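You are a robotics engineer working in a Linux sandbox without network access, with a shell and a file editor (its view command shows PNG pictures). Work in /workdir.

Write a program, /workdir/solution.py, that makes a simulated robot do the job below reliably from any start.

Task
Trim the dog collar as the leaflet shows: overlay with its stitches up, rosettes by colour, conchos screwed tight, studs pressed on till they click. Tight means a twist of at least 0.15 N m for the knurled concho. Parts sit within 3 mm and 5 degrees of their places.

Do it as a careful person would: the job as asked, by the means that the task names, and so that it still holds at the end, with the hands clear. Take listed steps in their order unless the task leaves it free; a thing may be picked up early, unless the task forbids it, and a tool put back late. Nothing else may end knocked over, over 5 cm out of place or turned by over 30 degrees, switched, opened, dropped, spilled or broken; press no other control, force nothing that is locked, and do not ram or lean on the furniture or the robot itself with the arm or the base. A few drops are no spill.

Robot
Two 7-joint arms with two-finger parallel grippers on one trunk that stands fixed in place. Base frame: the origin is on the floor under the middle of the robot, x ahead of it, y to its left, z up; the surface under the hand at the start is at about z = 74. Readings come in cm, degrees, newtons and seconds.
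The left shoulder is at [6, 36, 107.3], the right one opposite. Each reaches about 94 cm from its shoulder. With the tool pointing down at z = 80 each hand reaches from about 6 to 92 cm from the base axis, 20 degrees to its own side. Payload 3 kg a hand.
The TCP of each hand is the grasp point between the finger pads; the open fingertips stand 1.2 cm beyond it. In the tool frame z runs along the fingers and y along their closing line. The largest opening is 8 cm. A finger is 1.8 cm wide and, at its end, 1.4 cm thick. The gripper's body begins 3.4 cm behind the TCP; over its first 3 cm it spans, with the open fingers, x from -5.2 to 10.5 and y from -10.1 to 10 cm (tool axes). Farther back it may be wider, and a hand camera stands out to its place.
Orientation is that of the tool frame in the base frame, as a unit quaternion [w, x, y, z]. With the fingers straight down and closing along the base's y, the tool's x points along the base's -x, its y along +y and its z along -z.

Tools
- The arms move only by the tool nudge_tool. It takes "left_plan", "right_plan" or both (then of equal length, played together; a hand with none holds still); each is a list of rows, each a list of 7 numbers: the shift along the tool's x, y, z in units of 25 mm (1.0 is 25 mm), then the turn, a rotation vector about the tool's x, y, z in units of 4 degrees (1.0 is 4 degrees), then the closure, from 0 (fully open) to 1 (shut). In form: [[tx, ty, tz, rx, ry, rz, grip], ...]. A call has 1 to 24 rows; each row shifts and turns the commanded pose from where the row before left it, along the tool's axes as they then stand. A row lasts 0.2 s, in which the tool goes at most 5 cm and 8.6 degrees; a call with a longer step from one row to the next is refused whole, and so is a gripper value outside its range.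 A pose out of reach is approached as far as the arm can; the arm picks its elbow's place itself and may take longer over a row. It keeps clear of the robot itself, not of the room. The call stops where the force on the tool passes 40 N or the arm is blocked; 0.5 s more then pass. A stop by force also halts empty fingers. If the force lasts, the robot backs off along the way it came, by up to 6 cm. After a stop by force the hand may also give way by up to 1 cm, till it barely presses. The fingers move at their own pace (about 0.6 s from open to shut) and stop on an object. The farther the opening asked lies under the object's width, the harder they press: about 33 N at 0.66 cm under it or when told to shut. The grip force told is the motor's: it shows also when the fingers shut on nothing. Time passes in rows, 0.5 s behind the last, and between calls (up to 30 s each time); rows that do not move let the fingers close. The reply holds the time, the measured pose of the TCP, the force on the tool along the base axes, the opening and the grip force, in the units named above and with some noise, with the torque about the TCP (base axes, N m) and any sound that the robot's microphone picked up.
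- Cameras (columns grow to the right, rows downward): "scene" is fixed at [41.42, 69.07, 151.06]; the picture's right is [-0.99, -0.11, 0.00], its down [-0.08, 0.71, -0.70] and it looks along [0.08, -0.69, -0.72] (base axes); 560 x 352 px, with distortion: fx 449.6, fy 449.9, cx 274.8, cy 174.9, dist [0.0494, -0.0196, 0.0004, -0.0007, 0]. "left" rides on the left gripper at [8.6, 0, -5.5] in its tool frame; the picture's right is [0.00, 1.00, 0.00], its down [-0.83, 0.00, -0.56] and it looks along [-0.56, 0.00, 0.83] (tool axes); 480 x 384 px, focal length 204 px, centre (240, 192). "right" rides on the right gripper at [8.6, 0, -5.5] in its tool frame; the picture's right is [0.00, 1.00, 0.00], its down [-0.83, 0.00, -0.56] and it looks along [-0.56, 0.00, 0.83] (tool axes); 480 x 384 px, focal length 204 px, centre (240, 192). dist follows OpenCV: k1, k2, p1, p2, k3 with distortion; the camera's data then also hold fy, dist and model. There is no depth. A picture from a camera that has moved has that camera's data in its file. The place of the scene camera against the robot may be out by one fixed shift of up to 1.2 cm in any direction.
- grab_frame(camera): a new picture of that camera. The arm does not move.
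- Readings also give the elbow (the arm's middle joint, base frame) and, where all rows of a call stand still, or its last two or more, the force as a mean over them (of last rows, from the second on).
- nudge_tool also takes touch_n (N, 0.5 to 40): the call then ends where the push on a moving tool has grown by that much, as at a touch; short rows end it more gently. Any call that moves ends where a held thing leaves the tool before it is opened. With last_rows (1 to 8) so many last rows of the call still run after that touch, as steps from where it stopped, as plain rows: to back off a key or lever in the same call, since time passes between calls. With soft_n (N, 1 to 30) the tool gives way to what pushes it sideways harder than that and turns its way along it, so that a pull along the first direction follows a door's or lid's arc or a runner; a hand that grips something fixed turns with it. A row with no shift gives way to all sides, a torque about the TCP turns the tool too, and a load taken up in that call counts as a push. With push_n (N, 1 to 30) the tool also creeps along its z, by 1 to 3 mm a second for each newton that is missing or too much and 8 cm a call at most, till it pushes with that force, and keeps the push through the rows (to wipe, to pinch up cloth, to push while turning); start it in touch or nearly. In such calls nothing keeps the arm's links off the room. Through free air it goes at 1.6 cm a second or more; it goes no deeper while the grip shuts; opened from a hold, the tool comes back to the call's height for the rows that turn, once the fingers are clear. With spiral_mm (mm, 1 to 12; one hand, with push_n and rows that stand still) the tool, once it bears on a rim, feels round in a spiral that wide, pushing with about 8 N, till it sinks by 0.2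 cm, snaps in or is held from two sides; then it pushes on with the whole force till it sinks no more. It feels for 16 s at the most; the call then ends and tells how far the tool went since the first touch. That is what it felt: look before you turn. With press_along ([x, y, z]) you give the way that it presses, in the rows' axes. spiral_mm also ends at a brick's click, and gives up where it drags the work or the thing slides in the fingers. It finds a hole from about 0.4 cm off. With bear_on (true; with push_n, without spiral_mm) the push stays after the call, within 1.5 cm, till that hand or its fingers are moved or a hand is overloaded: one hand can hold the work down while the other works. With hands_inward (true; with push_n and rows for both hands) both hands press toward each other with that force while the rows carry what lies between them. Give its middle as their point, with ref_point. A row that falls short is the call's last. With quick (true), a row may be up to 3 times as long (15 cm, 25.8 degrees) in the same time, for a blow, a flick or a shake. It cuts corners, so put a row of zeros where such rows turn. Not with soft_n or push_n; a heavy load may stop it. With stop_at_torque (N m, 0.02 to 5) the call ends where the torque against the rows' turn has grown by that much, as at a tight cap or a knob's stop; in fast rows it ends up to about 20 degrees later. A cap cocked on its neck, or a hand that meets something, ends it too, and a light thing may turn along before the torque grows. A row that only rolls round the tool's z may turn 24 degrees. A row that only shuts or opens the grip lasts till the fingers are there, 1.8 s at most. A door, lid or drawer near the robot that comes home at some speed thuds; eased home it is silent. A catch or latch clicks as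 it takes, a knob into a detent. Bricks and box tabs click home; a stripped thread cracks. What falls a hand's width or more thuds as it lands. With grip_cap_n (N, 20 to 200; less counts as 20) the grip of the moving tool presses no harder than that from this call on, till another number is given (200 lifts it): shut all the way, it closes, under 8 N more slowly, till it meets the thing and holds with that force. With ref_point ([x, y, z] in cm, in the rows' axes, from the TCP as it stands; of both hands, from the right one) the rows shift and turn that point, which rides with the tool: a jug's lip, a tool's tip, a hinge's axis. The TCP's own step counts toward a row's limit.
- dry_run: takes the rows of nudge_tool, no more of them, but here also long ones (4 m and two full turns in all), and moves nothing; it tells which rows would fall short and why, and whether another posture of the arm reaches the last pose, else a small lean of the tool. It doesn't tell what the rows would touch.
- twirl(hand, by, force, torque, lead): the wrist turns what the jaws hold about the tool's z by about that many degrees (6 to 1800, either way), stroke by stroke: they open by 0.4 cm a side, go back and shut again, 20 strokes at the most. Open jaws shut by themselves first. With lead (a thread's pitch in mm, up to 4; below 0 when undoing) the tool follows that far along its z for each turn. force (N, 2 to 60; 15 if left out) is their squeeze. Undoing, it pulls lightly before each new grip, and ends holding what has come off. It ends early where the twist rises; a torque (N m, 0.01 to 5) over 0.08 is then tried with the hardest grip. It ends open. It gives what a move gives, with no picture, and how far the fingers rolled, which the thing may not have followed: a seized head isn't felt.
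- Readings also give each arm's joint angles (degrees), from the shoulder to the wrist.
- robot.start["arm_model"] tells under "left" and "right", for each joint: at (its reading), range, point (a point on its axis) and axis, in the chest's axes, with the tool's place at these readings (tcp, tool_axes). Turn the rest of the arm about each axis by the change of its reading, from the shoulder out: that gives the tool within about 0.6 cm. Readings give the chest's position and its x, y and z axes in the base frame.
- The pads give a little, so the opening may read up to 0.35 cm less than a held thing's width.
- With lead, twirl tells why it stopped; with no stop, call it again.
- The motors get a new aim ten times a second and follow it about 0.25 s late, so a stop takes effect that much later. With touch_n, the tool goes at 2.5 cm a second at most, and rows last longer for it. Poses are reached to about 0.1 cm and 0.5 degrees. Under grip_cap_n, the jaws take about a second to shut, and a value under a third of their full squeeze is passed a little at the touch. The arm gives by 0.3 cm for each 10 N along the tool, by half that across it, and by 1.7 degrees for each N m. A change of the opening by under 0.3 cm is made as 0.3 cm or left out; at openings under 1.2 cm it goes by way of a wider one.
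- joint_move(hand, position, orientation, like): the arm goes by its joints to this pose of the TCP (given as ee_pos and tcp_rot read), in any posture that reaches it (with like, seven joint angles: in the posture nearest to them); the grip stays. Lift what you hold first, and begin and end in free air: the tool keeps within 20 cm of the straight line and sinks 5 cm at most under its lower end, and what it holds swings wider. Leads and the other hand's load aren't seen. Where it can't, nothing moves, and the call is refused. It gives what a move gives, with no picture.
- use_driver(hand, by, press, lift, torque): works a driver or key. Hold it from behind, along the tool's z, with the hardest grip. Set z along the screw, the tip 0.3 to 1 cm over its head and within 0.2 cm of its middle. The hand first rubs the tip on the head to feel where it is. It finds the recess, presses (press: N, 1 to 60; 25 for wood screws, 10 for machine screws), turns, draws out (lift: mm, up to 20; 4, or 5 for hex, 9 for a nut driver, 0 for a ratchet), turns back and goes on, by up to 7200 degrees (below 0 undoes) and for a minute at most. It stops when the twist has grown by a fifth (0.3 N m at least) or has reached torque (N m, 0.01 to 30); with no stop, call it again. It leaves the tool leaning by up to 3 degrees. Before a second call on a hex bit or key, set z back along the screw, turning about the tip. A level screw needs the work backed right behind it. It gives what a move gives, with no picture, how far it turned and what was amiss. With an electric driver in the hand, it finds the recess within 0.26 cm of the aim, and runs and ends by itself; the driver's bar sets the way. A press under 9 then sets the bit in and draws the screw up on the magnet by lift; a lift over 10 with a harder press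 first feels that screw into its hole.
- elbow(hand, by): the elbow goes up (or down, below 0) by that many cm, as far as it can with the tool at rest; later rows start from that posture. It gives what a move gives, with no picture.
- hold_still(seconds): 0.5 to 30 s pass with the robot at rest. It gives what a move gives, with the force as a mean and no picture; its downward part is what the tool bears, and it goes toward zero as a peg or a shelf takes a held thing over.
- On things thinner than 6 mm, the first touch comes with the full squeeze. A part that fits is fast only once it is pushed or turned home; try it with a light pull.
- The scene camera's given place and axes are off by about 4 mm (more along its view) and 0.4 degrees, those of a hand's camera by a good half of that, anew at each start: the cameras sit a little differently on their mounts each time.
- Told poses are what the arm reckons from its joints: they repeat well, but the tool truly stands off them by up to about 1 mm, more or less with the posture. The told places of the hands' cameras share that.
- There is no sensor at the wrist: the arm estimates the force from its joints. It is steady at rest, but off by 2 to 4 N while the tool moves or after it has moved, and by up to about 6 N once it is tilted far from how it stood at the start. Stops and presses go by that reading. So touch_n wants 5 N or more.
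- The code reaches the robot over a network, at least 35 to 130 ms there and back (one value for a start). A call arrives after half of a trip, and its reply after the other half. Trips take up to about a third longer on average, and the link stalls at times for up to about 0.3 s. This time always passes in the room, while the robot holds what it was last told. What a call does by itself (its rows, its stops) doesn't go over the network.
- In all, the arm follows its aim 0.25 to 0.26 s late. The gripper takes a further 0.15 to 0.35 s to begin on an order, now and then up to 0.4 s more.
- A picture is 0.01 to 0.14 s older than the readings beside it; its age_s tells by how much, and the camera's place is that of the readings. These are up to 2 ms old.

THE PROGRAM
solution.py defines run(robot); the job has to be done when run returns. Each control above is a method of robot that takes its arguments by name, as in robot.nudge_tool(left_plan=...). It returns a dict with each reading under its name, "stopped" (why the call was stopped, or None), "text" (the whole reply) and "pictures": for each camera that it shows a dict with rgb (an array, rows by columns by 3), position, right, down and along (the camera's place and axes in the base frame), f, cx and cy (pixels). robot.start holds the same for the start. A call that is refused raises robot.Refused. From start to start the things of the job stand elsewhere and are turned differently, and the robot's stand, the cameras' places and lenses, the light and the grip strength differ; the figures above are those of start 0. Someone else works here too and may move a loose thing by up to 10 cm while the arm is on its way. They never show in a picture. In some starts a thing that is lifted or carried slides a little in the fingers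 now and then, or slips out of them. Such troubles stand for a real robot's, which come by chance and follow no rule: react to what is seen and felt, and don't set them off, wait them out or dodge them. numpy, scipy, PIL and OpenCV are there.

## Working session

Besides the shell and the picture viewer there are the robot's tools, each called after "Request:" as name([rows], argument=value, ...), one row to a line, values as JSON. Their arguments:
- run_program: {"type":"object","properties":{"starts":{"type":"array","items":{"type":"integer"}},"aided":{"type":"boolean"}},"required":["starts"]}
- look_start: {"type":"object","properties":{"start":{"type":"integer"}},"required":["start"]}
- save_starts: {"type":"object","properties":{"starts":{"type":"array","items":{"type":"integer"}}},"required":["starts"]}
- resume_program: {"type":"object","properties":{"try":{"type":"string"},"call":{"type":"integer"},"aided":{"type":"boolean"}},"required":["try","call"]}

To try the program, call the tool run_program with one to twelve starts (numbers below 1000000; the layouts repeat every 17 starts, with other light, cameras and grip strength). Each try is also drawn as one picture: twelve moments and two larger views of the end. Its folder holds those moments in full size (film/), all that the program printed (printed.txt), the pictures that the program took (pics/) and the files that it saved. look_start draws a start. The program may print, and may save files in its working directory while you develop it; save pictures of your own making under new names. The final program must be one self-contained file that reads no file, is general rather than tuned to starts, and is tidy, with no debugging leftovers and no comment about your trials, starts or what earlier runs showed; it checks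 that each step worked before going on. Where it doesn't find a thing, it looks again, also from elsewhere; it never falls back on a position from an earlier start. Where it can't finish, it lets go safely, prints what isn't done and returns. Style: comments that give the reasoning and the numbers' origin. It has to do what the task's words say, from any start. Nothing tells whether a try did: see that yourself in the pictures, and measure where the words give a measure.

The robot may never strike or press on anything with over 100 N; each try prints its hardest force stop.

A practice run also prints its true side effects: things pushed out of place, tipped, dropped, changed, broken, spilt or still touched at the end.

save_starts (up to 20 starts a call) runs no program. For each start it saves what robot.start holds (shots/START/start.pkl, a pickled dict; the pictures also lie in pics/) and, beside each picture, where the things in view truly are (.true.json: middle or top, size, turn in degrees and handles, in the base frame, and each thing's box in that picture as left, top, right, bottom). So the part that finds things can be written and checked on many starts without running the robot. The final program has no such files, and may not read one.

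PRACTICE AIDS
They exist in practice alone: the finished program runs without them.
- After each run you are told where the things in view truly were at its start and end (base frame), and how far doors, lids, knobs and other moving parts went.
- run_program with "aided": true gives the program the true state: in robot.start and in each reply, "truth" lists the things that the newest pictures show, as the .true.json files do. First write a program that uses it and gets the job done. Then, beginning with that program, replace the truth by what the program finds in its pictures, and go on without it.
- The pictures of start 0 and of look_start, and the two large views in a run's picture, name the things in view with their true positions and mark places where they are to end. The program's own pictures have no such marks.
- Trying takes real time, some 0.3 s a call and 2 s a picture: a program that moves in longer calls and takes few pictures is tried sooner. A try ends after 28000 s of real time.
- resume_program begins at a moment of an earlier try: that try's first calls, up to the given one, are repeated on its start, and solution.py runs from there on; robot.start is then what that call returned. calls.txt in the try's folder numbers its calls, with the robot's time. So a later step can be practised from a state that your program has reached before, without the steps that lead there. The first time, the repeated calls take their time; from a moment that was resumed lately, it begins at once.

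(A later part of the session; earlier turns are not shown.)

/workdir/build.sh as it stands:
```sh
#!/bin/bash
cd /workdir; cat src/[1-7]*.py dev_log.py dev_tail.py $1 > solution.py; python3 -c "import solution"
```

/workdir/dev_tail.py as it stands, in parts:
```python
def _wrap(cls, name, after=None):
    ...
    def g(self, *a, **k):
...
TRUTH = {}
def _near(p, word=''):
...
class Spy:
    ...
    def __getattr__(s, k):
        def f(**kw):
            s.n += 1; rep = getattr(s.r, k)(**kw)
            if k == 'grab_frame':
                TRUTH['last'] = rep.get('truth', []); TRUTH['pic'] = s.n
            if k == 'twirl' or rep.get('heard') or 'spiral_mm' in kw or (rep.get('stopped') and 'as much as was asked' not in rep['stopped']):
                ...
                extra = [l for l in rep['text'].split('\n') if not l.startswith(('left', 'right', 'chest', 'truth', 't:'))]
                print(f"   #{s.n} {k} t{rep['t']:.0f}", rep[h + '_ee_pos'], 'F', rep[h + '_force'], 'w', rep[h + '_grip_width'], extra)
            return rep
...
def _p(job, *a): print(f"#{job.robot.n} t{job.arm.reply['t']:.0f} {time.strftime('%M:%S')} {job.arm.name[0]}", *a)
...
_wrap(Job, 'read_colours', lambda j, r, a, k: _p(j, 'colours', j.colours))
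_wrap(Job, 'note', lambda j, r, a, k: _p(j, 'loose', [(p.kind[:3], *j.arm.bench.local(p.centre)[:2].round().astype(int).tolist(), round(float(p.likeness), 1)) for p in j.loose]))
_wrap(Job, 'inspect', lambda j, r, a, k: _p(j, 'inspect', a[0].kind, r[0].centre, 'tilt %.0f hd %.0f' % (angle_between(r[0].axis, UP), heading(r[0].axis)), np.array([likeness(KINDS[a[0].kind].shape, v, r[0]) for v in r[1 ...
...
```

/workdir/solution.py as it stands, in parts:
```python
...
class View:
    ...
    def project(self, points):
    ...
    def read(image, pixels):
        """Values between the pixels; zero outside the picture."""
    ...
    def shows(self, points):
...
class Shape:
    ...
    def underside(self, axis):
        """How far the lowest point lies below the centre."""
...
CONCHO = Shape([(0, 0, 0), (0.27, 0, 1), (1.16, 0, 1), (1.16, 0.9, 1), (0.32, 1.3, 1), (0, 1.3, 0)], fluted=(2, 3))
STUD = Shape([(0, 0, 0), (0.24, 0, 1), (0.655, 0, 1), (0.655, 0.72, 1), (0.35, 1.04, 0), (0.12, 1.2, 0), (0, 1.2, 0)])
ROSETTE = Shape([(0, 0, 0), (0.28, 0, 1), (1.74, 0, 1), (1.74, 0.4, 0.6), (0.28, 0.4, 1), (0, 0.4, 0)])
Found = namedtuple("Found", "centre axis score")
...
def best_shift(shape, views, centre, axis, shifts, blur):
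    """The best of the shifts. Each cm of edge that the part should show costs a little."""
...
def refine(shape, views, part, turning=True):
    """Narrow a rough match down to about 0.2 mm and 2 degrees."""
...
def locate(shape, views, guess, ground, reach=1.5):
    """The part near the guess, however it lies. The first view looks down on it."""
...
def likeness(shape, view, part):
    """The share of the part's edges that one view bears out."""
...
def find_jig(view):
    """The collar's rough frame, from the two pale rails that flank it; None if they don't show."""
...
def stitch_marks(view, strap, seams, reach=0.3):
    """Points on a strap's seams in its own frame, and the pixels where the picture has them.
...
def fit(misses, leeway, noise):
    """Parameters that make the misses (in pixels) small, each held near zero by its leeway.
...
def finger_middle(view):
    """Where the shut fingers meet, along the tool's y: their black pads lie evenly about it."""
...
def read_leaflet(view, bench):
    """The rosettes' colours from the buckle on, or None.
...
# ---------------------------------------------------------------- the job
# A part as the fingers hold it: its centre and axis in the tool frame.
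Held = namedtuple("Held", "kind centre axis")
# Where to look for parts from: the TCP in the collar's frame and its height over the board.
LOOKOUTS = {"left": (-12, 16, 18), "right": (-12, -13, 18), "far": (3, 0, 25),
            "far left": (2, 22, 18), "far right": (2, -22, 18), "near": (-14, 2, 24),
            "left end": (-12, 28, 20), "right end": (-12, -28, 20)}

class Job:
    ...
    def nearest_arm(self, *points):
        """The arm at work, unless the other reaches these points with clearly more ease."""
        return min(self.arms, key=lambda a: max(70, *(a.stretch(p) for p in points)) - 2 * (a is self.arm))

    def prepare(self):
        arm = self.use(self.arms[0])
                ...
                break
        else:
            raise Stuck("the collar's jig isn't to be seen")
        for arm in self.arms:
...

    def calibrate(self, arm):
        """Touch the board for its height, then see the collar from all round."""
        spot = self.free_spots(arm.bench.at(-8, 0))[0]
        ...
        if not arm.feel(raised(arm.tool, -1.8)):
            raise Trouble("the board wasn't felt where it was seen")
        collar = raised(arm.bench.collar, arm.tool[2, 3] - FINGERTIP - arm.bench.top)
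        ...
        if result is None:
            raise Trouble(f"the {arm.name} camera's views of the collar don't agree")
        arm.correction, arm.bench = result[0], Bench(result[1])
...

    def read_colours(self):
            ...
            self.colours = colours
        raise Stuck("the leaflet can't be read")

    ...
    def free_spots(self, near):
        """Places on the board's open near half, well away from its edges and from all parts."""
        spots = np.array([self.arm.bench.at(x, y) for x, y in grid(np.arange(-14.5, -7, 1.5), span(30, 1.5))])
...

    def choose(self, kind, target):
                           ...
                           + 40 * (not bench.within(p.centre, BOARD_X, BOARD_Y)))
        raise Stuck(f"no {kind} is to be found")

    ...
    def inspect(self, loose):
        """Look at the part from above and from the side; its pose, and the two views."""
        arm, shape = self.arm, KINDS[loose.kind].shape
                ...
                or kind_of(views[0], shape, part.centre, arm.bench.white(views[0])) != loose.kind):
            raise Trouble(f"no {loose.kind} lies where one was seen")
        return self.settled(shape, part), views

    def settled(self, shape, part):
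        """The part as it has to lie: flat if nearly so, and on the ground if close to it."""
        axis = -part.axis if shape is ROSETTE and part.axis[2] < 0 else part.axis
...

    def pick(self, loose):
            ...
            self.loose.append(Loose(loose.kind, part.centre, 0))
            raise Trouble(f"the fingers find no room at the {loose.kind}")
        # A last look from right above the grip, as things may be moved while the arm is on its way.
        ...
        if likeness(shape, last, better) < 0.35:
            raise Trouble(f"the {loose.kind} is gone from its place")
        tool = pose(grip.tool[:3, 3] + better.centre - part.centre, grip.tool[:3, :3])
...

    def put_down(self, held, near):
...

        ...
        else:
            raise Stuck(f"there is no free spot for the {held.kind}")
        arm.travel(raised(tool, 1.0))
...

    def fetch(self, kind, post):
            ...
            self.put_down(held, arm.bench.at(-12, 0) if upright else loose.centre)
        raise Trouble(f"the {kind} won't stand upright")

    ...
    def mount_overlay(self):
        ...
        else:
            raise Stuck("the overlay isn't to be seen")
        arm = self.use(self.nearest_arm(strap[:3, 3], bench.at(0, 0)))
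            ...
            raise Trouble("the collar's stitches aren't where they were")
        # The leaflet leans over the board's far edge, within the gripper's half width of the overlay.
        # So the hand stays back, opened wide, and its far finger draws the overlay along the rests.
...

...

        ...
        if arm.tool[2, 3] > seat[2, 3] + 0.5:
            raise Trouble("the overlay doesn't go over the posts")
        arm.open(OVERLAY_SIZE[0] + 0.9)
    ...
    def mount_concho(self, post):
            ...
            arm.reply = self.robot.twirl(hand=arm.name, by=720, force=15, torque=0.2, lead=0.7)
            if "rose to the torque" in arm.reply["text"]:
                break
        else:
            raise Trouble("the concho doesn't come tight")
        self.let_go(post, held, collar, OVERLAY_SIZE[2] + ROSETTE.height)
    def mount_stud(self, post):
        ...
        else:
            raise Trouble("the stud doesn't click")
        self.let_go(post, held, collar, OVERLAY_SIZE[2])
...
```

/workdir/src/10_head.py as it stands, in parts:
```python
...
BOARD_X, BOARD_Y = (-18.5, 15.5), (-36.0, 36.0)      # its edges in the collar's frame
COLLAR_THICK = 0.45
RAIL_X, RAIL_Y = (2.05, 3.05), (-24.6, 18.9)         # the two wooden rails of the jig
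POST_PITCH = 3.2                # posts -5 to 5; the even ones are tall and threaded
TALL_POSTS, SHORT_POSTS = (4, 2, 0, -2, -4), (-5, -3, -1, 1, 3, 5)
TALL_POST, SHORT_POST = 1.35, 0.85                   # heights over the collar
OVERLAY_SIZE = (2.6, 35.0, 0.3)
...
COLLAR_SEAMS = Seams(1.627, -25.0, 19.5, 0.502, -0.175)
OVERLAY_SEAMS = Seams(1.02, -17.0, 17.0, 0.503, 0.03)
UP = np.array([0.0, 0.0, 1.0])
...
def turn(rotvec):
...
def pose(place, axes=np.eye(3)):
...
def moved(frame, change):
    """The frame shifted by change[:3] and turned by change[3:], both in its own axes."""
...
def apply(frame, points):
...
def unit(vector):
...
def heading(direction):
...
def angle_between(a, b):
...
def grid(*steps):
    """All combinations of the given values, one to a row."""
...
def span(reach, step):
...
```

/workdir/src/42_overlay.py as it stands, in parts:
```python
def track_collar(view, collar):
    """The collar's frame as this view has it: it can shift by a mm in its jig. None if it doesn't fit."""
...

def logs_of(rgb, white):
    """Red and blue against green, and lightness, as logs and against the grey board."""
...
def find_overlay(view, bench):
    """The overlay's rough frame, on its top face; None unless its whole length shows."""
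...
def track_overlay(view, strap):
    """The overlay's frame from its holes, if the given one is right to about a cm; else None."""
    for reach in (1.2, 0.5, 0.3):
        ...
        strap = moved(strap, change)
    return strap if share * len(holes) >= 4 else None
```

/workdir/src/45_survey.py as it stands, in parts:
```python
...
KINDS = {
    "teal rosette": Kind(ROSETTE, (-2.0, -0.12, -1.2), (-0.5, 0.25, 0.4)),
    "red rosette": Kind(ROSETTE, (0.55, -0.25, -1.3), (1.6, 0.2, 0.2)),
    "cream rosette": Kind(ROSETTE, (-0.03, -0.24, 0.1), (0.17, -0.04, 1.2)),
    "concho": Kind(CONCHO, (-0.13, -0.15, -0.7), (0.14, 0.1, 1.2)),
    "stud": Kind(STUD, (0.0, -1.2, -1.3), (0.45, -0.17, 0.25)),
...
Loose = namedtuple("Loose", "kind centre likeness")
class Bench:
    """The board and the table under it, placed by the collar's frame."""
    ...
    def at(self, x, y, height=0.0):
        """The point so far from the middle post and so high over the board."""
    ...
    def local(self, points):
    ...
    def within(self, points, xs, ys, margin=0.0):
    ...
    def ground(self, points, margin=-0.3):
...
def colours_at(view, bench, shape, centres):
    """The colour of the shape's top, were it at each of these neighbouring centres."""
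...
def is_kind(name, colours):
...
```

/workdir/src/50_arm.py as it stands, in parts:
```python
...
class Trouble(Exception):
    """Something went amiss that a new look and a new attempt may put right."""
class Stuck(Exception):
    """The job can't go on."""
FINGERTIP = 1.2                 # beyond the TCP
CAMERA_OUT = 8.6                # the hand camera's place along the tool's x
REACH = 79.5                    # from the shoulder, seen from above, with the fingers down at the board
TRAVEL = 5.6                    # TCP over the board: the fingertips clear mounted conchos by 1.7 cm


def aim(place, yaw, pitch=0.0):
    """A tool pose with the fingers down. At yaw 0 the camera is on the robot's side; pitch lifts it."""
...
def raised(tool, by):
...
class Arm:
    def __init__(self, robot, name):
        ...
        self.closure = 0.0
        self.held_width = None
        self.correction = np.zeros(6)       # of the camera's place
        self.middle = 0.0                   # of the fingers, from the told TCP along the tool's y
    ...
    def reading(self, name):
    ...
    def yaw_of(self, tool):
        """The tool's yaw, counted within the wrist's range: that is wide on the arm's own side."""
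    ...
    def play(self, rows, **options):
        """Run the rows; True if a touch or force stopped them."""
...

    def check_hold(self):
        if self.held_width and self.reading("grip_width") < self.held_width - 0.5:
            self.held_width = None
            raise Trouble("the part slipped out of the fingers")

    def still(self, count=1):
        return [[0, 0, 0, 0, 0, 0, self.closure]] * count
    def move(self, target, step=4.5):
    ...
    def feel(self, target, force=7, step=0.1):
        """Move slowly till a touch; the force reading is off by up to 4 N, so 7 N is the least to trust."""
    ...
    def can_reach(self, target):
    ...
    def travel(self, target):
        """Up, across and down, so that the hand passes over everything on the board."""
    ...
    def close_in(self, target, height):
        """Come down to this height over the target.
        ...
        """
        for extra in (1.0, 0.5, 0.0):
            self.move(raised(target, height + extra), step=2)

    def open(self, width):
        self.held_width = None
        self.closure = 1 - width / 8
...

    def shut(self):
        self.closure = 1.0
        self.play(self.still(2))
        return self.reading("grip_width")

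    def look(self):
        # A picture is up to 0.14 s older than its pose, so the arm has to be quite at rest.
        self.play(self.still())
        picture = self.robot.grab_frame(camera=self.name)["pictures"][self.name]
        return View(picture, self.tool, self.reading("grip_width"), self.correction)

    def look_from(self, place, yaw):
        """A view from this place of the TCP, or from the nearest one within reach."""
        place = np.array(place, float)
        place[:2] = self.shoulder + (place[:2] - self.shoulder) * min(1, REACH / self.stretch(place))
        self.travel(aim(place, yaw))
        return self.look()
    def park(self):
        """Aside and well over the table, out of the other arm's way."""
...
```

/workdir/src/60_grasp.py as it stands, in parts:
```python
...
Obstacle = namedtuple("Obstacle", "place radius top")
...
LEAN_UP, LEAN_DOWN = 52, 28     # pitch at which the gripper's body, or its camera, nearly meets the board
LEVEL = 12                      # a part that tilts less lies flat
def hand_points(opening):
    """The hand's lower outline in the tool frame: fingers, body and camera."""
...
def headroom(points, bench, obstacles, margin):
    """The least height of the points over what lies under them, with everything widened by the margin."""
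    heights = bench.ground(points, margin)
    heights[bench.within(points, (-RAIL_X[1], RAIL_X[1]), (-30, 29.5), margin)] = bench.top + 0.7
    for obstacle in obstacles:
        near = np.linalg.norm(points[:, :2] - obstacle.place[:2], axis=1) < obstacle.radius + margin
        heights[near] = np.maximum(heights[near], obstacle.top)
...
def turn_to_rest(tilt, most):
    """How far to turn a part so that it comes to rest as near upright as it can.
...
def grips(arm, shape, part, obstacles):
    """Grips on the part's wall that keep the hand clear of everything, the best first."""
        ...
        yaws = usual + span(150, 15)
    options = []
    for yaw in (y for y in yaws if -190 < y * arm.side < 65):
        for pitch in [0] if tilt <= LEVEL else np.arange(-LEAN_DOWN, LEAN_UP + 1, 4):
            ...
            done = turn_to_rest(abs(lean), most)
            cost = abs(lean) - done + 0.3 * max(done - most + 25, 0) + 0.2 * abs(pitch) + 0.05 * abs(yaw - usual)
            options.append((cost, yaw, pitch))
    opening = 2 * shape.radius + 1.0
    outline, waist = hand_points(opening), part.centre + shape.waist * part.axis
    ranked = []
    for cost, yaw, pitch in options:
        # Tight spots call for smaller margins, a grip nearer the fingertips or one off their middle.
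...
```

```bash
cd /workdir && cat > ed.py <<'E'
def sub(f,a,b,n=1):
    s=open(f).read(); assert a in s,(f,a); open(f,'w').write(s.replace(a,b,n))
def between(f,a,b,new):
    s=open(f).read(); i=s.index(a); j=s.index(b,i) if b else len(s); open(f,'w').write(s[:i]+new+s[j:])
E
python3 - <<'E'
from ed import *
between('src/42_overlay.py','def track_collar','def logs_of','''def track_seams(view, strap, seams):
    """A strap's frame from its stitches, if the given one is right to about 2 mm; else None."""
    # The collar lies flat in its jig, where it can shift by a mm. The overlay may hang askew.
    leeway = [0.2, 0.2, 0.05, 0.1, 0.1, 0.4] if seams is COLLAR_SEAMS else [0.2, 0.2, 0.1, 0.4, 0.1, 0.4]
    for _ in range(2):
        points, pixels = stitch_marks(view, strap, seams)
        change, share = fit(lambda c: view.project(apply(moved(strap, c), points)) - pixels, leeway, 0.4)
        strap = moved(strap, change)
    return strap if len(points) >= 5 and share > 0.6 else None


''')
sub('src/42_overlay.py','''    """The overlay's frame from its holes, if the given one is right to about a cm; else None."""''','''    """The overlay's frame, if the given one is right to about a cm and its stitches are up; else None.

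    The holes find it. They read half a mm too near the camera, so the stitches have the last word.
    """''')
sub('src/42_overlay.py','''    return strap if share * len(holes) >= 4 else None''','''    return track_seams(view, strap, OVERLAY_SEAMS) if share * len(holes) >= 4 else None''')
sub('src/45_survey.py','(-0.03, -0.24, 0.1), (0.17, -0.04, 1.2)','(-0.03, -0.3, -0.1), (0.2, -0.04, 1.2)')

# ---- arm
sub('src/50_arm.py','''        self.held_width = None
        self.correction''','''        self.held = None                    # what the fingers carry, and their opening on it
        self.held_width = 0.0
        self.correction''')
between('src/50_arm.py','    def check_hold','    def still','''    def check_hold(self):
        if self.held and self.reading("grip_width") < self.held_width - 0.5:
            kind, self.held = self.held.kind, None
            raise Trouble(f"the {kind} slipped out of the fingers")

''')
sub('src/50_arm.py','''        self.held_width = None
        self.closure = 1 - width / 8''','''        self.held = None
        self.closure = 1 - width / 8''')
between('src/50_arm.py','        for extra in (1.0','    def open','''        for extra in (1.0, 0.5, 0.0):
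            if self.feel(raised(target, height + extra), step=0.4 if extra else 0.25):
                return

''')
between('src/50_arm.py','    def shut','    def look(self','''    def shut(self):
        self.closure = 1.0
        self.play(self.still(2))

    def grasp(self, kind, width, frame):
        """Shut on a part of this width and pose, and lift it."""
        self.shut()
        self.held_width = self.reading("grip_width")
        if not -0.45 < self.held_width - width < 0.2:           # the pads give by up to 0.35
            raise Trouble(f"the fingers didn't get the {kind} by its sides")
        # Closing centres the part between the fingers and squares it to them.
        centre, axis = (np.linalg.inv(self.tool) @ frame)[:3, [3, 2]].T * (1, 0, 1)
        self.held = Held(kind, centre, unit(axis))
        self.move(raised(self.tool, 1.5), step=0.8)

''')
sub('src/50_arm.py','''        place[:2] = self.shoulder + (place[:2] - self.shoulder) * min(1, REACH / self.stretch(place))''','''        place[:2] = self.shoulder + unit(place[:2] - self.shoulder) * np.clip(self.stretch(place), FOLDED, REACH)''')
sub('src/50_arm.py','''REACH = 79.5                    # from the shoulder, seen from above, with the fingers down at the board''','''FOLDED, REACH = 31.0, 79.5      # from the shoulder, seen from above, with the fingers down''')
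sub('src/50_arm.py','''def aim(''','''# A part as the fingers hold it: its centre and axis in the tool frame.
Held = namedtuple("Held", "kind centre axis")


def aim(''')
sub('src/50_arm.py','''mounted conchos by 1.7 cm


''','''mounted conchos by 1.7 cm

''')
# ---- grasp
sub('src/60_grasp.py','''    heights[bench.within(points, (-RAIL_X[1], RAIL_X[1]), (-30, 29.5), margin)] = bench.top + 0.7
''','''    heights[bench.within(points, *JIG, margin)] = bench.top + COLLAR_THICK + 0.05
    heights[bench.within(points, (-1.3, 1.3), JIG[1], margin)] = bench.top + COLLAR_THICK + OVERLAY_SIZE[2]
    behind = bench.local(points)[:, 0] + margin - LEAFLET_X
    heights[behind > 0] = bench.top + 1.2 * behind[behind > 0]
''')
sub('src/10_head.py','''POST_PITCH = 3.2 ''','''JIG = (-3.05, 3.05), (-30.0, 29.5)                   # with its end stops
LEAFLET_X = 18.0                # the leaflet's foot behind the board; it leans back from there
POST_PITCH = 3.2 ''')
sub('src/60_grasp.py','''+ 0.05 * abs(yaw - usual)
            options''','''+ askew * abs(yaw - usual)
            options''')
sub('src/60_grasp.py','''    options = []
''','''    askew = 0.5 if shape is ROSETTE else 0.05                         # a rosette's petals should stay square
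    options = []
''')
E
cat > src/70_job.py <<'E'
# ---------------------------------------------------------------- the job
# Where to look for parts from: the TCP in the collar's frame and its height over the board.
LOOKOUTS = {"right": (-12, -13, 18), "left": (-12, 16, 18), "far": (3, 0, 25),
            "left end": (-12, 28, 20), "right end": (-12, -28, 20), "near": (-14, 2, 24),
            "far left": (2, 22, 18), "far right": (2, -22, 18)}
SURE, FAINT = 0.35, 0.22        # likeness: parts give 0.3 to 1.9, bare ground under 0.1, clutter up to 0.3


class Job:
    def __init__(self, robot):
        self.robot = robot
        self.arms = [Arm(robot, "left"), Arm(robot, "right")]
        self.arm = None             # the one at work; the other waits aside
        self.loose = []             # parts seen lying about
        self.fixed = []             # obstacles that are not to be taken: mounted parts and pegs
        self.tried = []             # places where a part was to be taken
        self.colours = None

    # ------------------------------------------------------------ getting ready
    def use(self, arm):
        for other in self.arms:
            if other is not arm and self.arm in (None, other):
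                other.park()
        self.arm = arm
        return arm

    def use_for(self, *points):
        """The arm at work, unless the other reaches these points with clearly more ease."""
        return self.use(min(self.arms, key=lambda a: max(70, *(a.stretch(p) for p in points)) - 2 * (a is self.arm)))

    def prepare(self):
        arm = self.use(self.arms[0])
        for place in ((48, 0, 102), (42, 8, 106), (56, -6, 106)):
            collar = find_jig(arm.look_from(place, 0))
            if collar is not None:
                break
        else:
            raise Stuck("the collar's jig isn't to be seen")
        for arm in self.arms:
            arm.bench = Bench(collar)
        for arm, lookouts in zip(self.arms, (("far", "left"), ("right",))):
            self.use(arm)
            for name in lookouts:
                self.survey(arm.bench.at(*LOOKOUTS[name]))
            self.attempt(self.calibrate, arm)
        self.read_colours()

    def calibrate(self, arm):
        """Touch the board for its height, then see the collar from all round."""
        self.use(arm)
        spot = self.free_spots(arm.bench.at(-8, 0))[0]
        arm.travel(aim(spot + TRAVEL * UP, -90 * arm.side))
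        arm.shut()
        arm.move(aim(spot + (FINGERTIP + 0.8) * UP, -90 * arm.side), step=2)
        if not arm.feel(raised(arm.tool, -1.8)):
            raise Trouble("the board wasn't felt where it was seen")
        collar = raised(arm.bench.collar, arm.tool[2, 3] - FINGERTIP - arm.bench.top)
        bench, yaw = Bench(collar), heading(collar[:3, 0])
        # Turning shows where the camera sits on the hand; two heights show which way it looks.
        views = [arm.look_from(bench.at(0, 0, TRAVEL), yaw - 90 * arm.side)]
        arm.open(8)
        views += [arm.look_from(bench.at(0, y * arm.side, height), yaw + swing * arm.side) for y, height, swing in
                  ((2, 8.5, 0), (2, 8.5, -45), (2, 8.5, -90), (2, 8.5, -135), (2, 8.5, -180), (6, TRAVEL, -90))]
        result = calibrate(views, collar)
        if result is None:
            raise Trouble(f"the {arm.name} camera's views of the collar don't agree")
        arm.correction, arm.bench = result[0], Bench(result[1])
        arm.middle += finger_middle(views[0])

    def read_colours(self):
        """Read the leaflet: a reading counts if it names the rosettes that were seen, or comes twice."""
        arm, last = self.arm, None
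        lying = sorted(part.kind for part in self.loose if KINDS[part.kind].shape is ROSETTE and part.likeness > SURE)
        for x, y, pitch in ((0, 0, -25), (2, -8, -20), (2, 8, -20), (-4, 0, -30), (0, -4, -35)):
            arm.travel(aim(arm.bench.at(x, y, 24), 0, pitch))
            self.colours = read_leaflet(arm.look(), arm.bench)
            if self.colours and (sorted(self.colours) == lying or self.colours == last):
                return
            last = self.colours or last
        raise Stuck("the leaflet can't be read")

    # ------------------------------------------------------------ knowing what lies where
    def post(self, number, height=0.0, collar=None):
        return apply(self.arm.bench.collar if collar is None else collar, (0, number * POST_PITCH, height))

    def survey(self, place):
        """Look down from this place, and take over what shows in place of what was thought to lie there."""
        arm = self.arm if self.arm.stretch(place) < REACH + 4 else self.use_for(place)
        arm.travel(arm.tool)
        arm.open(8)
        view, bench, seen = arm.look_from(place, 0), arm.bench, []

        def apart(part, place, radius):
            return np.linalg.norm((part.centre - place)[:2]) > max(KINDS[part.kind].shape.radius, radius) + 0.4

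        def rank(part):                               # a rosette's peg looks like a stud, but not the other way round
            return part.likeness + 2 * (KINDS[part.kind].shape is ROSETTE and part.likeness > 0.45)

        for part in sorted(spot(view, bench), key=rank, reverse=True):
            # The jig's posts, eyelets and buckle pass for parts, so there it takes more, and the ends are left out.
            on_jig = bench.within(part.centre, *JIG, 0.5)
            room = ((-5, 5), (-17.5, 17.5)) if on_jig else ((TABLE_X, BOARD_X[1]), BOARD_Y)
            if (part.likeness > (0.5 if on_jig else FAINT) and bench.within(part.centre, *room)
                    and all(apart(part, o.place, o.radius) for o in self.fixed)
                    and all(apart(part, p.centre, KINDS[p.kind].shape.radius) for p in seen)):
                seen.append(part)
        around = grid((-2, 2), (-2, 2), [0])
        self.loose = seen + [old for old in self.loose if all(apart(old, new.centre, 1.1) for new in seen) and not
                             (view.shows(old.centre + around).all() and unit(old.centre - view.eye)[2] < -0.7)]

    def obstacles(self):
        parts = [Obstacle(p.centre, KINDS[p.kind].shape.radius + 0.2, p.centre[2] + 1.0) for p in self.loose]
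        posts = [Obstacle(self.post(n), 0.3, self.post(n, SHORT_POST if n % 2 else TALL_POST)[2]) for n in range(-5, 6)]
        return parts + posts + self.fixed

    def free_spots(self, near):
        """Places on the board's open near half, well away from its edges and from all parts."""
        spots = np.array([self.arm.bench.at(x, y) for x, y in grid(np.arange(-14.5, -7, 1.5), span(30, 1.5))])
        room = np.min([np.linalg.norm((spots - o.place)[:, :2], axis=1) - o.radius for o in self.obstacles()], axis=0)
        stretch = np.array([self.arm.stretch(spot) for spot in spots])
        cost = np.linalg.norm((spots - near)[:, :2], axis=1) + 20 * np.maximum(5 - room, 0) + 20 * np.maximum(stretch - 72, 0)
        return spots[np.argsort(cost)]

    def choose(self, kind, target):
        """The part of this kind to take next: an easy one first, and looking about unless it is sure."""
        def doubt(part):
            tries = sum(np.linalg.norm((place - part.centre)[:2]) < 1.5 for place in self.tried)
            return tries // 2 + (part.likeness < SURE)

        def effort(part):
            bench = self.arm.bench
            return np.linalg.norm(part.centre - target) + 40 * (not bench.within(part.centre, BOARD_X, BOARD_Y, -1))

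        first = {ROSETTE: "far", CONCHO: "left", STUD: "right"}[KINDS[kind].shape]
        for lookout in sorted(LOOKOUTS, key=lambda name: name != first):
            if any(part.kind == kind and not doubt(part) for part in self.loose):
                break
            self.survey(self.arm.bench.at(*LOOKOUTS[lookout]))
        parts = [part for part in self.loose if part.kind == kind]
        if not parts:
            raise Stuck(f"no {kind} is to be found")
        return min(parts, key=lambda part: (doubt(part), effort(part)))

    # ------------------------------------------------------------ picking up and putting down
    def inspect(self, loose):
        """Look at the part from above and from the side; its pose, and the two views."""
        arm, shape = self.arm, KINDS[loose.kind].shape
        self.loose = [part for part in self.loose if part is not loose]
        self.tried.append(loose.centre)
        likely = grips(arm, shape, Found(np.append(loose.centre[:2], arm.bench.ground(loose.centre) + 1), UP, 0), self.obstacles())
        above = aim(np.append(loose.centre[:2], arm.bench.top + TRAVEL), arm.yaw_of(likely[0].tool) if likely else 0)
        beside = min((apply(above, (-5, y, 0)) for y in (-5.5, 5.5)), key=lambda p: abs(arm.stretch(p) - 50))
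        views = [arm.look_from(place, arm.yaw_of(above)) for place in (apply(above, (-CAMERA_OUT, 0, 0)), beside)]
        part = locate(shape, views, loose.centre, arm.bench.ground)
        if (likeness(shape, views[0], part) < FAINT or likeness(shape, views[1], part) < 0.12
                or not is_kind(loose.kind, colours_at(views[0], arm.bench, shape, part.centre[None]))):
            raise Trouble(f"no {loose.kind} lies where one was seen")
        return self.settled(shape, part), views

    def settled(self, shape, part):
        """The part as it has to lie: flat if nearly so, and on the ground if close to it."""
        axis = -part.axis if shape is ROSETTE and part.axis[2] < 0 else part.axis
        if abs(axis[2]) > np.cos(np.radians(LEVEL)):
            axis = UP * np.sign(axis[2])
            resting = self.arm.bench.ground(part.centre, 0) + shape.height / 2
            if abs(part.centre[2] - resting) < 0.3:
                return Found(np.append(part.centre[:2], resting), axis, part.score)
        return Found(part.centre, axis, part.score)

    def pick(self, loose):
        arm, shape = self.arm, KINDS[loose.kind].shape
        part, views = self.inspect(loose)
        grip = next((g for g in grips(arm, shape, part, self.obstacles())[:12] if arm.can_reach(g.tool)), None)
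        if grip is None:
            raise Trouble(f"the fingers find no room at the {loose.kind}")
        # A last look from right above the grip, as things may be moved while the arm is on its way.
        arm.travel(raised(grip.tool, 3.6))
        arm.open(grip.opening)
        last = arm.look()
        better = self.settled(shape, refine(shape, views + [last], part, turning=abs(part.axis[2]) < 1))
        if likeness(shape, last, better) < 0.12:
            raise Trouble(f"the {loose.kind} is gone from its place")
        tool = pose(grip.tool[:3, 3] + better.centre - part.centre, grip.tool[:3, :3])
        self.reach_down(tool, loose.kind)
        arm.grasp(loose.kind, 2 * shape.radius, pose(better.centre, np.tile(better.axis, (3, 1)).T))
        if shape is ROSETTE and better.centre[2] > arm.bench.top + 0.8 and not arm.bench.within(better.centre, *JIG):
            self.fixed.append(Obstacle(better.centre, 1.0, better.centre[2] + 0.6))       # the peg it lay on

    def reach_down(self, tool, kind):
        arm = self.arm
        arm.move(raised(tool, 2.2), step=2)
        if arm.feel(raised(tool, 0.6), step=0.3) or (arm.feel(tool, step=0.2) and arm.tool[2, 3] > tool[2, 3] + 0.25):
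            raise Trouble(f"the fingers met something at the {kind}")

    def put_down(self, near):
        """Set the held part on a free spot of the board, turned as far towards upright as the hand can lean.

        The hand always leans away from the robot, where the wrist has room to bend.
        """
        arm, held = self.arm, self.arm.held
        shape = KINDS[held.kind].shape
        lean = np.degrees(np.arctan2(held.axis[0], -held.axis[2]))       # its tilt, were the hand upright
        lean += 360 * (lean < -140)
        now = np.degrees(np.arcsin(arm.tool[2, 0]))
        way, limit = (1, LEAN_UP) if lean > 0 else (-1, LEAN_DOWN)
        yaw = arm.yaw_of(arm.tool) if abs(lean) < LEVEL else heading(arm.bench.collar[:3, 0]) - 180 * arm.side * (way < 0)
        outline, obstacles = hand_points(2 * shape.radius + 0.8), self.obstacles()
        for most, spot in product(range(limit, -1, -4), self.free_spots(near)[:60]):
            tilt = abs(lean - now)
            tool = aim(spot, yaw, now + way * turn_to_rest(tilt, most - way * now))
            axis = tool[:3, :3] @ held.axis
            tool[:3, 3] += shape.underside(axis) * UP - tool[:3, :3] @ held.centre
            tool = raised(tool, max(spot[2] - apply(tool, outline)[:, 2].min(), 0))     # a finger may land first
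            body = apply(tool, outline[outline[:, 2] < -3])
            if headroom(body, arm.bench, obstacles, 0.8) > 0.05 and arm.can_reach(tool):
                break
        else:
            raise Stuck(f"there is no free spot for the {held.kind}")
        arm.travel(raised(tool, 1.0))
        arm.feel(raised(tool, -0.6))
        arm.open(2 * shape.radius + 0.7)
        self.loose.append(Loose(held.kind, apply(arm.tool, held.centre), 2.0))
        arm.play(arm.still(3))
        arm.move(raised(arm.tool, 2.0), step=0.6)

    def fetch(self, kind, post):
        """Get an upright part of this kind into the hand of an arm that reaches the post."""
        for _ in range(6):
            loose = self.choose(kind, self.post(post))
            both = min(max(a.stretch(loose.centre), a.stretch(self.post(post))) for a in self.arms) <= REACH
            arm = self.use_for(loose.centre, self.post(post)) if both else self.use_for(loose.centre)
            self.pick(loose)
            upright = angle_between(arm.held.axis, -UP) < 3
            if upright and arm.stretch(self.post(post)) <= REACH + 1:
                return
            self.put_down(arm.bench.at(-12, 0) if upright else loose.centre)
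        raise Trouble(f"the {kind} won't stand upright")

    # ------------------------------------------------------------ mounting
    def collar_in(self, view):
        """The collar's frame as this view has it or, with the stitches hidden, as it was calibrated."""
        collar = track_seams(view, self.arm.bench.collar, COLLAR_SEAMS)
        return self.arm.bench.collar if collar is None else collar

    def thread_on(self, first_touch, depth):
        """Lower the held part from where it meets a post's tip; True if it sank this deep."""
        arm = self.arm
        arm.close_in(first_touch, 0.3)
        arm.feel(raised(first_touch, -depth - 0.15))
        if first_touch[2, 3] - arm.tool[2, 3] < depth - 0.13:
            arm.play(arm.still(3), push_n=8, spiral_mm=4)
        return first_touch[2, 3] - arm.tool[2, 3] > depth - 0.13

    def bring(self, kind, post, depth):
        """Fetch a part and set it this deep on the post. Returns the collar's frame as seen there."""
        self.fetch(kind, post)
        arm, shape = self.arm, KINDS[kind].shape
        tip = (SHORT_POST if post % 2 else TALL_POST) + shape.height / 2

        def over(collar):
            return aim(self.post(post, tip, collar), heading(collar[:3, 0]) - 90 * arm.side) @ pose(-arm.held.centre)

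        arm.travel(raised(over(arm.bench.collar), 2.0))
        view = arm.look()
        self.check_held(view)
        collar = self.collar_in(view)
        if not self.thread_on(over(collar), depth):
            raise Trouble(f"the {kind} doesn't go on its post")
        return collar

    def check_held(self, view):
        held, tool = self.arm.held, view.tool
        shape = KINDS[held.kind].shape
        shifts = grid(span(1.0, 0.02), span(0.1, 0.02), [0]) @ tool[:3, :3].T
        seen = max((best_shift(shape, [view], apply(tool, held.centre), tool[:3, :3] @ turn((0, a, 0)) @ held.axis, shifts, 0.7)
                    for a in span(40, 5)), key=lambda f: f.score)
        self.slid = apply(np.linalg.inv(tool), seen.centre) - held.centre, likeness(shape, view, seen), angle_between(seen.axis, UP)

    def let_go(self, shape, post, collar, seat):
        """Open, rise, and see how far the part sits over its seat; None if it isn't on the post."""
        arm = self.arm
        arm.open(2 * shape.radius + 0.9)
        arm.move(raised(arm.tool, 3.2), step=1.5)
        view, centre = arm.look(), self.post(post, seat + shape.height / 2, collar)
        seen = best_shift(shape, [view], centre, UP, grid(span(0.12, 0.03), [0], span(0.9, 0.02)), 0.7)
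        self.sat = seen.centre - centre, likeness(shape, view, seen)
        if likeness(shape, view, seen) < 0.12:
            raise Trouble("the part isn't on its post")
        self.fixed.append(Obstacle(centre, shape.radius, centre[2] + shape.height / 2))

    def take_overlay(self):
        """Pick the overlay up by its middle. Returns the collar's frame and the pose over it."""
        for x, y in ((4, 0), (0, 6), (0, -6), (-8, 0), (-14, 0)):
            self.arm.open(8)
            strap = find_overlay(self.arm.look_from(self.arm.bench.at(x, y, 25), 0), self.arm.bench)
            if strap is not None:
                break
        else:
            raise Stuck("the overlay isn't to be seen")
        arm = self.use_for(strap[:3, 3], self.post(0))
        bench = arm.bench
        # The collar is measured from the very pose at which the overlay will be, so the arm's errors cancel.
        hover = aim(bench.at(0, 0, TRAVEL), heading(bench.collar[:3, 0]) - 90 * arm.side)
        arm.travel(hover)
        collar = self.collar_in(arm.look())
        # The leaflet leans over the board's far edge, within the gripper's half width of the overlay.
        # So the hand stays back, opened wide, and its far finger draws the overlay along the rests.
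        back = np.clip(bench.local(strap[:3, 3])[0] - 11.5, 0, 1.5)
        arm.open(OVERLAY_SIZE[0] + 1.0 + 2 * back)

        def grip_on(frame):
            return aim(apply(frame, (-back, 0, FINGERTIP - OVERLAY_SIZE[2] - 0.15)), heading(frame[:3, 0]) - 90 * arm.side)

        for height in (5, 4):
            arm.travel(raised(grip_on(strap), height))
            strap = track_overlay(arm.look(), strap)
            if strap is None:
                raise Trouble("the overlay's holes and stitches aren't where it was seen")
        grip = grip_on(strap)
        grip[2, 3] = max(grip[2, 3], bench.top + FINGERTIP + 0.06)
        self.reach_down(grip, "overlay")
        arm.open(OVERLAY_SIZE[0] + 0.5)
        arm.grasp("overlay", OVERLAY_SIZE[0], strap)
        return collar, hover

    def mount_overlay(self):
        collar, hover = self.take_overlay()
        arm, seat = self.arm, raised(collar, OVERLAY_SIZE[2])
        # A third of a degree uses up the holes' play at the outer posts, so the later tries feel for it.
        for twist in (0, 0, 0.3, -0.3):
            arm.travel(hover)
            held = pose(apply(arm.tool, arm.held.centre), collar[:3, :3])
            strap = track_overlay(arm.look(), held)
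            if strap is None:
                raise Trouble("the overlay has shifted in the fingers")
            tool = moved(seat, (0, 0, 0, 0, 0, twist)) @ np.linalg.inv(strap) @ arm.tool
            if self.thread_on(raised(tool, TALL_POST), TALL_POST - 0.25):     # then the fingertips meet the collar
                break
        else:
            raise Trouble("the overlay doesn't go over the posts")
        arm.open(OVERLAY_SIZE[0] + 0.9)
        arm.move(raised(arm.tool, 4.5), step=1.5)
        strap = track_seams(arm.look(), seat, OVERLAY_SEAMS)
        self.sat = strap is not None and (np.linalg.inv(seat) @ strap)[:3, 3]
        if strap is None or np.linalg.norm((strap - seat)[:3, 3]) > 0.25:
            raise Trouble("the overlay doesn't lie flat on the collar")

    def mount_rosette(self, post, kind):
        collar = self.bring(kind, post, TALL_POST - OVERLAY_SIZE[2] - 0.1)
        self.let_go(ROSETTE, post, collar, OVERLAY_SIZE[2])

    def mount_concho(self, post):
        collar = self.bring("concho", post, 0.3)
        arm = self.arm
        arm.held = None
        for _ in range(5):
            arm.reply = self.robot.twirl(hand=arm.name, by=720, force=15, torque=0.2, lead=0.7)
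            if "rose to the torque" in arm.reply["text"]:
                break
        else:
            raise Stuck("the concho doesn't come tight")
        self.let_go(CONCHO, post, collar, OVERLAY_SIZE[2] + ROSETTE.height)

    def mount_stud(self, post):
        collar = self.bring("stud", post, 0.4)
        arm = self.arm
        for _ in range(5):
            arm.play([[0, 0, 0.1, 0, 0, 0, 1.0]])
            if "snap" in (arm.reply.get("heard") or ""):
                break
        else:
            raise Trouble("the stud doesn't click")
        self.let_go(STUD, post, collar, OVERLAY_SIZE[2])

    # ------------------------------------------------------------ when something goes amiss
    def attempt(self, step, *arguments):
        for _ in range(10):
            try:
                return step(*arguments)
            except Trouble as trouble:
                reason = str(trouble)
                print(f"Once more: {reason}.")
                place = self.arm.tool[:3, 3]
                self.clear_hand()
                self.survey(np.append(place[:2] - (3, 0), self.arm.bench.top + 19))
        raise Stuck(reason)

    def clear_hand(self):
        """Set down what the hand still holds, and take the hand up."""
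        arm = self.arm
        try:
            if arm.held:
                arm.move(raised(arm.tool, 1.5), step=0.8)
                if arm.held.kind == "overlay":
                    raise Stuck("holding the overlay")
                self.put_down(arm.tool[:3, 3])
        except Trouble as trouble:
            print(f"While setting it down: {trouble}.")
        arm.open(max(arm.reading("grip_width") + 0.6, 2))
        arm.move(raised(arm.tool, 2), step=1)

    def work(self):
        self.prepare()
        self.attempt(self.mount_overlay)
        for post, kind in zip(TALL_POSTS, self.colours):
            self.attempt(self.mount_rosette, post, kind)
        for post in TALL_POSTS[::-1]:
            self.attempt(self.mount_concho, post)
        for post in SHORT_POSTS[::-1]:
            self.attempt(self.mount_stud, post)
        self.arm.park()


E
python3 - <<'E'
from ed import *
sub('src/10_head.py','''COLLAR_THICK = 0.45''','''TABLE_X = -22.5                 # the table's near edge, likewise
COLLAR_THICK = 0.45''')
sub('src/60_grasp.py','''    for obstacle in obstacles:
        near''','''    for obstacle in obstacles:
        near''')
sub('src/60_grasp.py','''    ranked = []
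''','''    obstacles = [o for o in obstacles if np.linalg.norm((o.place - part.centre)[:2]) > 0.5]       # not what it sits on
    ranked = []
''')
between('dev_tail.py',"_wrap(Job, 'note'","def run",'''_wrap(Job, 'survey', lambda j, r, a, k: _p(j, 'loose', ' '.join('%s(%d,%d)%.1f' % (p.kind[:3], *j.arm.bench.local(p.centre)[:2].round(), p.likeness) for p in j.loose)))
_wrap(Job, 'inspect', lambda j, r, a, k: _p(j, 'inspect', a[0].kind, r[0].centre, 'tilt %.0f hd %.0f' % (angle_between(r[0].axis, UP), heading(r[0].axis)), np.array([likeness(KINDS[a[0].kind].shape, v, r[0]) for v in r[1]]), _near(r[0].centre)))
_wrap(Job, 'pick', lambda j, r, a, k: _p(j, 'pick', j.arm.held.centre, j.arm.held.axis, 'yaw %.0f' % j.arm.yaw_of(j.arm.tool), 'w', j.arm.held_width, j.arm.reading('grasp_force')))
_wrap(Job, 'put_down', lambda j, r, a, k: _p(j, 'put_down', j.loose[-1].centre, 'pitch %.0f' % np.degrees(np.arcsin(j.arm.tool[2, 0]))))
_wrap(Job, 'check_held', lambda j, r, a, k: _p(j, 'held', j.slid[0], '%.2f tilt %.0f' % j.slid[1:], 'w', j.arm.reading('grip_width'), _near(apply(j.arm.tool, j.arm.held.centre))))
def _ci(arm, r, a, k):
    e = np.linalg.inv(raised(a[0], a[1])) @ arm.tool; TRUTH['ci'] = (e[:3, 3], Rotation.from_matrix(e[:3, :3]).as_rotvec(degrees=True))
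_wrap(Arm, 'close_in', _ci)
_wrap(Job, 'thread_on', lambda j, r, a, k: _p(j, 'thread', r, 'sunk %.2f of %.2f' % (a[0][2, 3] - j.arm.tool[2, 3], a[1]), 'res', *TRUTH['ci'], 'F', j.arm.reading('force')))
_wrap(Job, 'let_go', lambda j, r, a, k: _p(j, 'sat', a[1], j.sat[0], '%.2f' % j.sat[1], 'collar', j.arm.bench.local(a[2][:3, 3]), _near(j.fixed[-1].place)))
_wrap(Job, 'mount_overlay', lambda j, r, a, k: _p(j, 'overlay', j.sat, _near(j.post(0, 0.15), 'overlay')))
''')
E
./build.sh && wc -l solution.py && python3 -m pyflakes solution.py 2>&1 | head
```

```text
1322 solution.py
python3.13: No module named pyflakes
```

```bash
cd /workdir && wc -l src/* dev_*.py; grep -c '^$' solution.py
```

```text
   81 src/10_head.py
   82 src/20_view.py
  132 src/30_shape.py
  120 src/40_collar.py
   76 src/42_overlay.py
   91 src/45_survey.py
   35 src/47_leaflet.py
  157 src/50_arm.py
   78 src/60_grasp.py
  413 src/70_job.py
   11 dev_log.py
   46 dev_tail.py
 1322 total
210
```

Request:
run_program(starts=[13,0,2,5], aided=true)

```text
start 13: the program ran to its end; ended at 229 s after 200 calls; force stops 0; side effects: none; picture: runs/013_start13/film.png
truly, at the start (base frame, cm): overlay strap middle [69.7, 1.5, 76.3], turned -90.0 degrees; teal leather rosette middle [64.0, 23.5, 76.4], turned -90.0 degrees; red leather rosette middle [64.0, -12.5, 76.4], turned -90.0 degrees; cream leather rosette middle [64.0, -20.5, 76.4], turned -90.0 degrees; red leather rosette middle [64.0, 15.5, 76.4], turned -90.0 degrees; teal leather rosette middle [64.0, 7.5, 76.4], turned -90.0 degrees; knurled concho middle [46.9, 32.2, 76.1], turned -41.0 degrees; knurled concho middle [50.8, 17.3, 76.1], turned -94.0 degrees; knurled concho middle [48.4, 9.9, 76.1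], turned 89.0 degrees; knurled concho middle [42.1, 18.1, 76.1], turned 112.0 degrees; knurled concho middle [42.4, 11.0, 76.1], turned -160.0 degrees; brass stud middle [46.2, -9.6, 76.0], turned -24.0 degrees; brass stud middle [52.3, -13.4, 76.0], turned -46.0 degrees; brass stud middle [50.0, -16.5, 76.0], turned 90.0 degrees; brass stud middle [41.6, -5.9, 76.0], turned -114.0 degrees; brass stud middle [40.6, -13.2, 76.0], turned 167.0 degrees
truly, at the end (base frame, cm): overlay strap middle [57.0, 1.4, 76.0], turned -90.0 degrees; teal leather rosette middle [64.0, 23.5, 76.4], turned -90.0 degrees; red leather rosette middle [64.0, -12.5, 76.4], turned -90.0 degrees; cream leather rosette middle [64.0, -20.5, 76.4], turned -90.0 degrees; red leather rosette middle [57.0, 7.9, 76.4], turned -68.0 degrees; teal leather rosette middle [57.1, 14.3, 76.4], turned -28.0 degrees; knurled concho middle [46.9, 32.2, 76.1], turned -41.0 degrees; knurled concho middle [50.8, 17.3, 76.1], turned -94.0 degrees; knurled concho middle [48.4, 9.9, 76.1], turned 89.0 degrees; knurled concho middle [42.1, 18.1, 76.1], turned 112.0 degrees; knurled concho middle [42.4, 11.0, 76.1], turned -160.0 degrees; brass stud middle [46.2, -9.6, 76.0], turned -24.0 degrees; brass stud middle [52.3, -13.4, 76.0], turned -46.0 degrees; brass stud middle [50.0, -16.5, 76.0], turned 90.0 degrees; brass stud middle [40.4, -16.1, 76.0], turned 21.0 degrees; collar board middle [55.5, 1.5, 75.3], turned -90.0 degrees
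228.5

start 0: the program ran to its end; ended at 819 s after 426 calls; force stops 0; side effects: none; picture: runs/013_start0/film.png
truly, at the start (base frame, cm): overlay strap middle [69.7, 1.5, 76.3], turned -90.0 degrees; teal leather rosette middle [64.0, 23.5, 76.4], turned -90.0 degrees; red leather rosette middle [64.0, -12.5, 76.4], turned -90.0 degrees; cream leather rosette middle [64.0, -20.5, 76.4], turned -90.0 degrees; red leather rosette middle [64.0, 15.5, 76.4], turned -90.0 degrees; teal leather rosette middle [64.0, 7.5, 76.4], turned -90.0 degrees; knurled concho middle [46.6, 29.5, 76.1], turned 13.0 degrees; knurled concho middle [48.8, 21.5, 76.1], turned -82.0 degrees; knurled concho middle [47.8, 12.7, 76.1], turned 148.0 degrees; knurled concho middle [36.1, 18.4, 74.7], turned 6.0 degrees; knurled concho middle [37.4, 7.2, 75.2], turned -47.0 degrees; brass stud middle [46.7, -3.8, 76.0], turned -57.0 degrees; brass stud middle [50.0, -11.5, 76.0], turned 90.0 degrees; brass stud middle [50.0, -16.5, 76.0], turned 90.0 degrees; brass stud middle [39.3, -5.4, 76.0], turned 14.0 degrees; brass stud middle [43.9, -13.1, 76.0], turned 75.0 degrees
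truly, at the end (base frame, cm): overlay strap middle [56.9, 1.6, 76.0], turned -90.0 degrees; teal leather rosette middle [56.9, -11.3, 76.4], turned -90.0 degrees; red leather rosette middle [57.0, -4.8, 76.4], turned -90.0 degrees; cream leather rosette middle [57.0, 1.5, 76.4], turned -89.0 degrees; red leather rosette middle [57.0, 7.9, 76.4], turned -34.0 degrees; teal leather rosette middle [57.0, 14.3, 76.4], turned -151.0 degrees; knurled concho middle [57.0, 1.5, 77.3], turned 14.0 degrees; knurled concho middle [57.0, -4.9, 77.3], turned -90.0 degrees; knurled concho middle [57.0, -11.3, 77.3], turned 151.0 degrees; knurled concho middle [36.1, 18.4, 74.7], turned 6.0 degrees; knurled concho middle [37.3, 7.4, 75.2], turned -41.0 degrees; brass stud middle [46.7, -3.8, 76.0], turned -57.0 degrees; brass stud middle [50.0, -11.5, 76.0], turned 90.0 degrees; brass stud middle [50.0, -16.5, 76.0], turned 90.0 degrees; brass stud middle [39.3, -5.4, 76.0], turned 14.0 degrees; brass stud middle [43.9, -13.1, 76.0], turned 75.0 degrees
817.3

start 2: the program ran to its end; ended at 224 s after 208 calls; force stops 0; side effects: none; picture: runs/013_start2/film.png
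truly, at the start (base frame, cm): overlay strap middle [74.7, -8.5, 76.3], turned -90.0 degrees; teal leather rosette middle [69.0, 13.5, 76.4], turned -90.0 degrees; red leather rosette middle [69.0, -22.5, 76.4], turned -90.0 degrees; cream leather rosette middle [69.0, -30.5, 76.4], turned -90.0 degrees; red leather rosette middle [69.0, 5.5, 76.4], turned -90.0 degrees; teal leather rosette middle [69.0, -2.5, 76.4], turned -90.0 degrees; knurled concho middle [53.9, 17.1, 76.1], turned -40.0 degrees; knurled concho middle [55.1, 11.0, 76.1], turned -128.0 degrees; knurled concho middle [55.1, -2.5, 76.1], turned -40.0 degrees; knurled concho middle [43.7, 10.9, 76.1], turned -104.0 degrees; knurled concho middle [48.8, -4.1, 76.1], turned 65.0 degrees; brass stud middle [57.4, -17.8, 76.0], turned 8.0 degrees; brass stud middle [51.6, -21.5, 76.0], turned 67.0 degrees; brass stud middle [56.7, -27.1, 76.0], turned -159.0 degrees; brass stud middle [44.2, -19.7, 76.0], turned 92.0 degrees; brass stud middle [40.7, -24.6, 74.6], turned -65.0 degrees
truly, at the end (base frame, cm): overlay strap middle [62.0, -8.6, 76.0], turned -90.0 degrees; teal leather rosette middle [69.0, 13.5, 76.4], turned -90.0 degrees; red leather rosette middle [69.0, -22.5, 76.4], turned -90.0 degrees; cream leather rosette middle [69.0, -30.5, 76.4], turned -90.0 degrees; red leather rosette middle [62.0, -2.1, 76.4], turned -89.0 degrees; teal leather rosette middle [62.0, 4.2, 76.4], turned -151.0 degrees; knurled concho middle [53.9, 17.1, 76.1], turned -40.0 degrees; knurled concho middle [55.1, 11.0, 76.1], turned -128.0 degrees; knurled concho middle [55.1, -2.5, 76.1], turned -40.0 degrees; knurled concho middle [43.7, 10.9, 76.1], turned -104.0 degrees; knurled concho middle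 [48.8, -4.1, 76.1], turned 65.0 degrees; brass stud middle [57.4, -17.8, 76.0], turned 8.0 degrees; brass stud middle [51.6, -21.5, 76.0], turned 67.0 degrees; brass stud middle [56.7, -27.1, 76.0], turned -159.0 degrees; brass stud middle [44.2, -19.7, 76.0], turned 92.0 degrees; brass stud middle [40.7, -24.6, 74.6], turned -65.0 degrees
223.4

start 5: the program ran to its end; ended at 223 s after 202 calls; force stops 0; side effects: none; picture: runs/013_start5/film.png
truly, at the start (base frame, cm): overlay strap middle [64.7, 1.5, 76.3], turned -90.0 degrees; teal leather rosette middle [59.0, 23.5, 76.4], turned -90.0 degrees; red leather rosette middle [59.0, -12.5, 76.4], turned -90.0 degrees; cream leather rosette middle [59.0, -20.5, 76.4], turned -90.0 degrees; red leather rosette middle [59.0, 15.5, 76.4], turned -90.0 degrees; teal leather rosette middle [59.0, 7.5, 76.4], turned -90.0 degrees; knurled concho middle [45.7, 31.0, 76.1], turned -113.0 degrees; knurled concho middle [41.5, 16.6, 76.1], turned 86.0 degrees; knurled concho middle [46.3, 11.5, 76.1], turned 54.0 degrees; knurled concho middle [32.5, 17.9, 75.2], turned 81.0 degrees; knurled concho middle [34.9, 12.1, 76.1], turned 78.0 degrees; brass stud middle [45.0, -6.5, 76.0], turned 90.0 degrees; brass stud middle [43.4, -11.3, 76.0], turned 9.0 degrees; brass stud middle [45.0, -16.5, 76.0], turned 90.0 degrees; dog collar middle [52.0, 0.9, 76.3], turned -90.0 degrees; collar board middle [50.5, 1.5, 75.3], turned -90.0 degrees
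truly, at the end (base frame, cm): overlay strap middle [52.0, 1.5, 76.0], turned -90.0 degrees; red leather rosette middle [59.0, -12.5, 76.4], turned -90.0 degrees; cream leather rosette middle [59.0, -20.5, 76.4], turned -90.0 degrees; red leather rosette middle [52.0, 7.8, 76.4], turned -14.0 degrees; teal leather rosette middle [52.0, 14.3, 76.4], turned -163.0 degrees; knurled concho middle [41.5, 16.6, 76.1], turned 86.0 degrees; knurled concho middle [46.3, 11.5, 76.1], turned 54.0 degrees; knurled concho middle [32.5, 17.9, 75.2], turned 81.0 degrees; knurled concho middle [34.9, 12.1, 76.1], turned 78.0 degrees; brass stud middle [45.0, -6.5, 76.0], turned 90.0 degrees; brass stud middle [43.4, -11.3, 76.0], turned 9.0 degrees; brass stud middle [45.0, -16.5, 76.0], turned 90.0 degrees; brass stud middle [39.5, -16.5, 76.0], turned 90.0 degrees; collar board middle [50.5, 1.5, 75.3], turned -90.0 degrees; dog collar middle [52.0, 0.9, 76.3], turned -90.0 degrees; collar leaflet middle [81.6, -1.3, 87.3], turned -90.0 degrees
222.4
```

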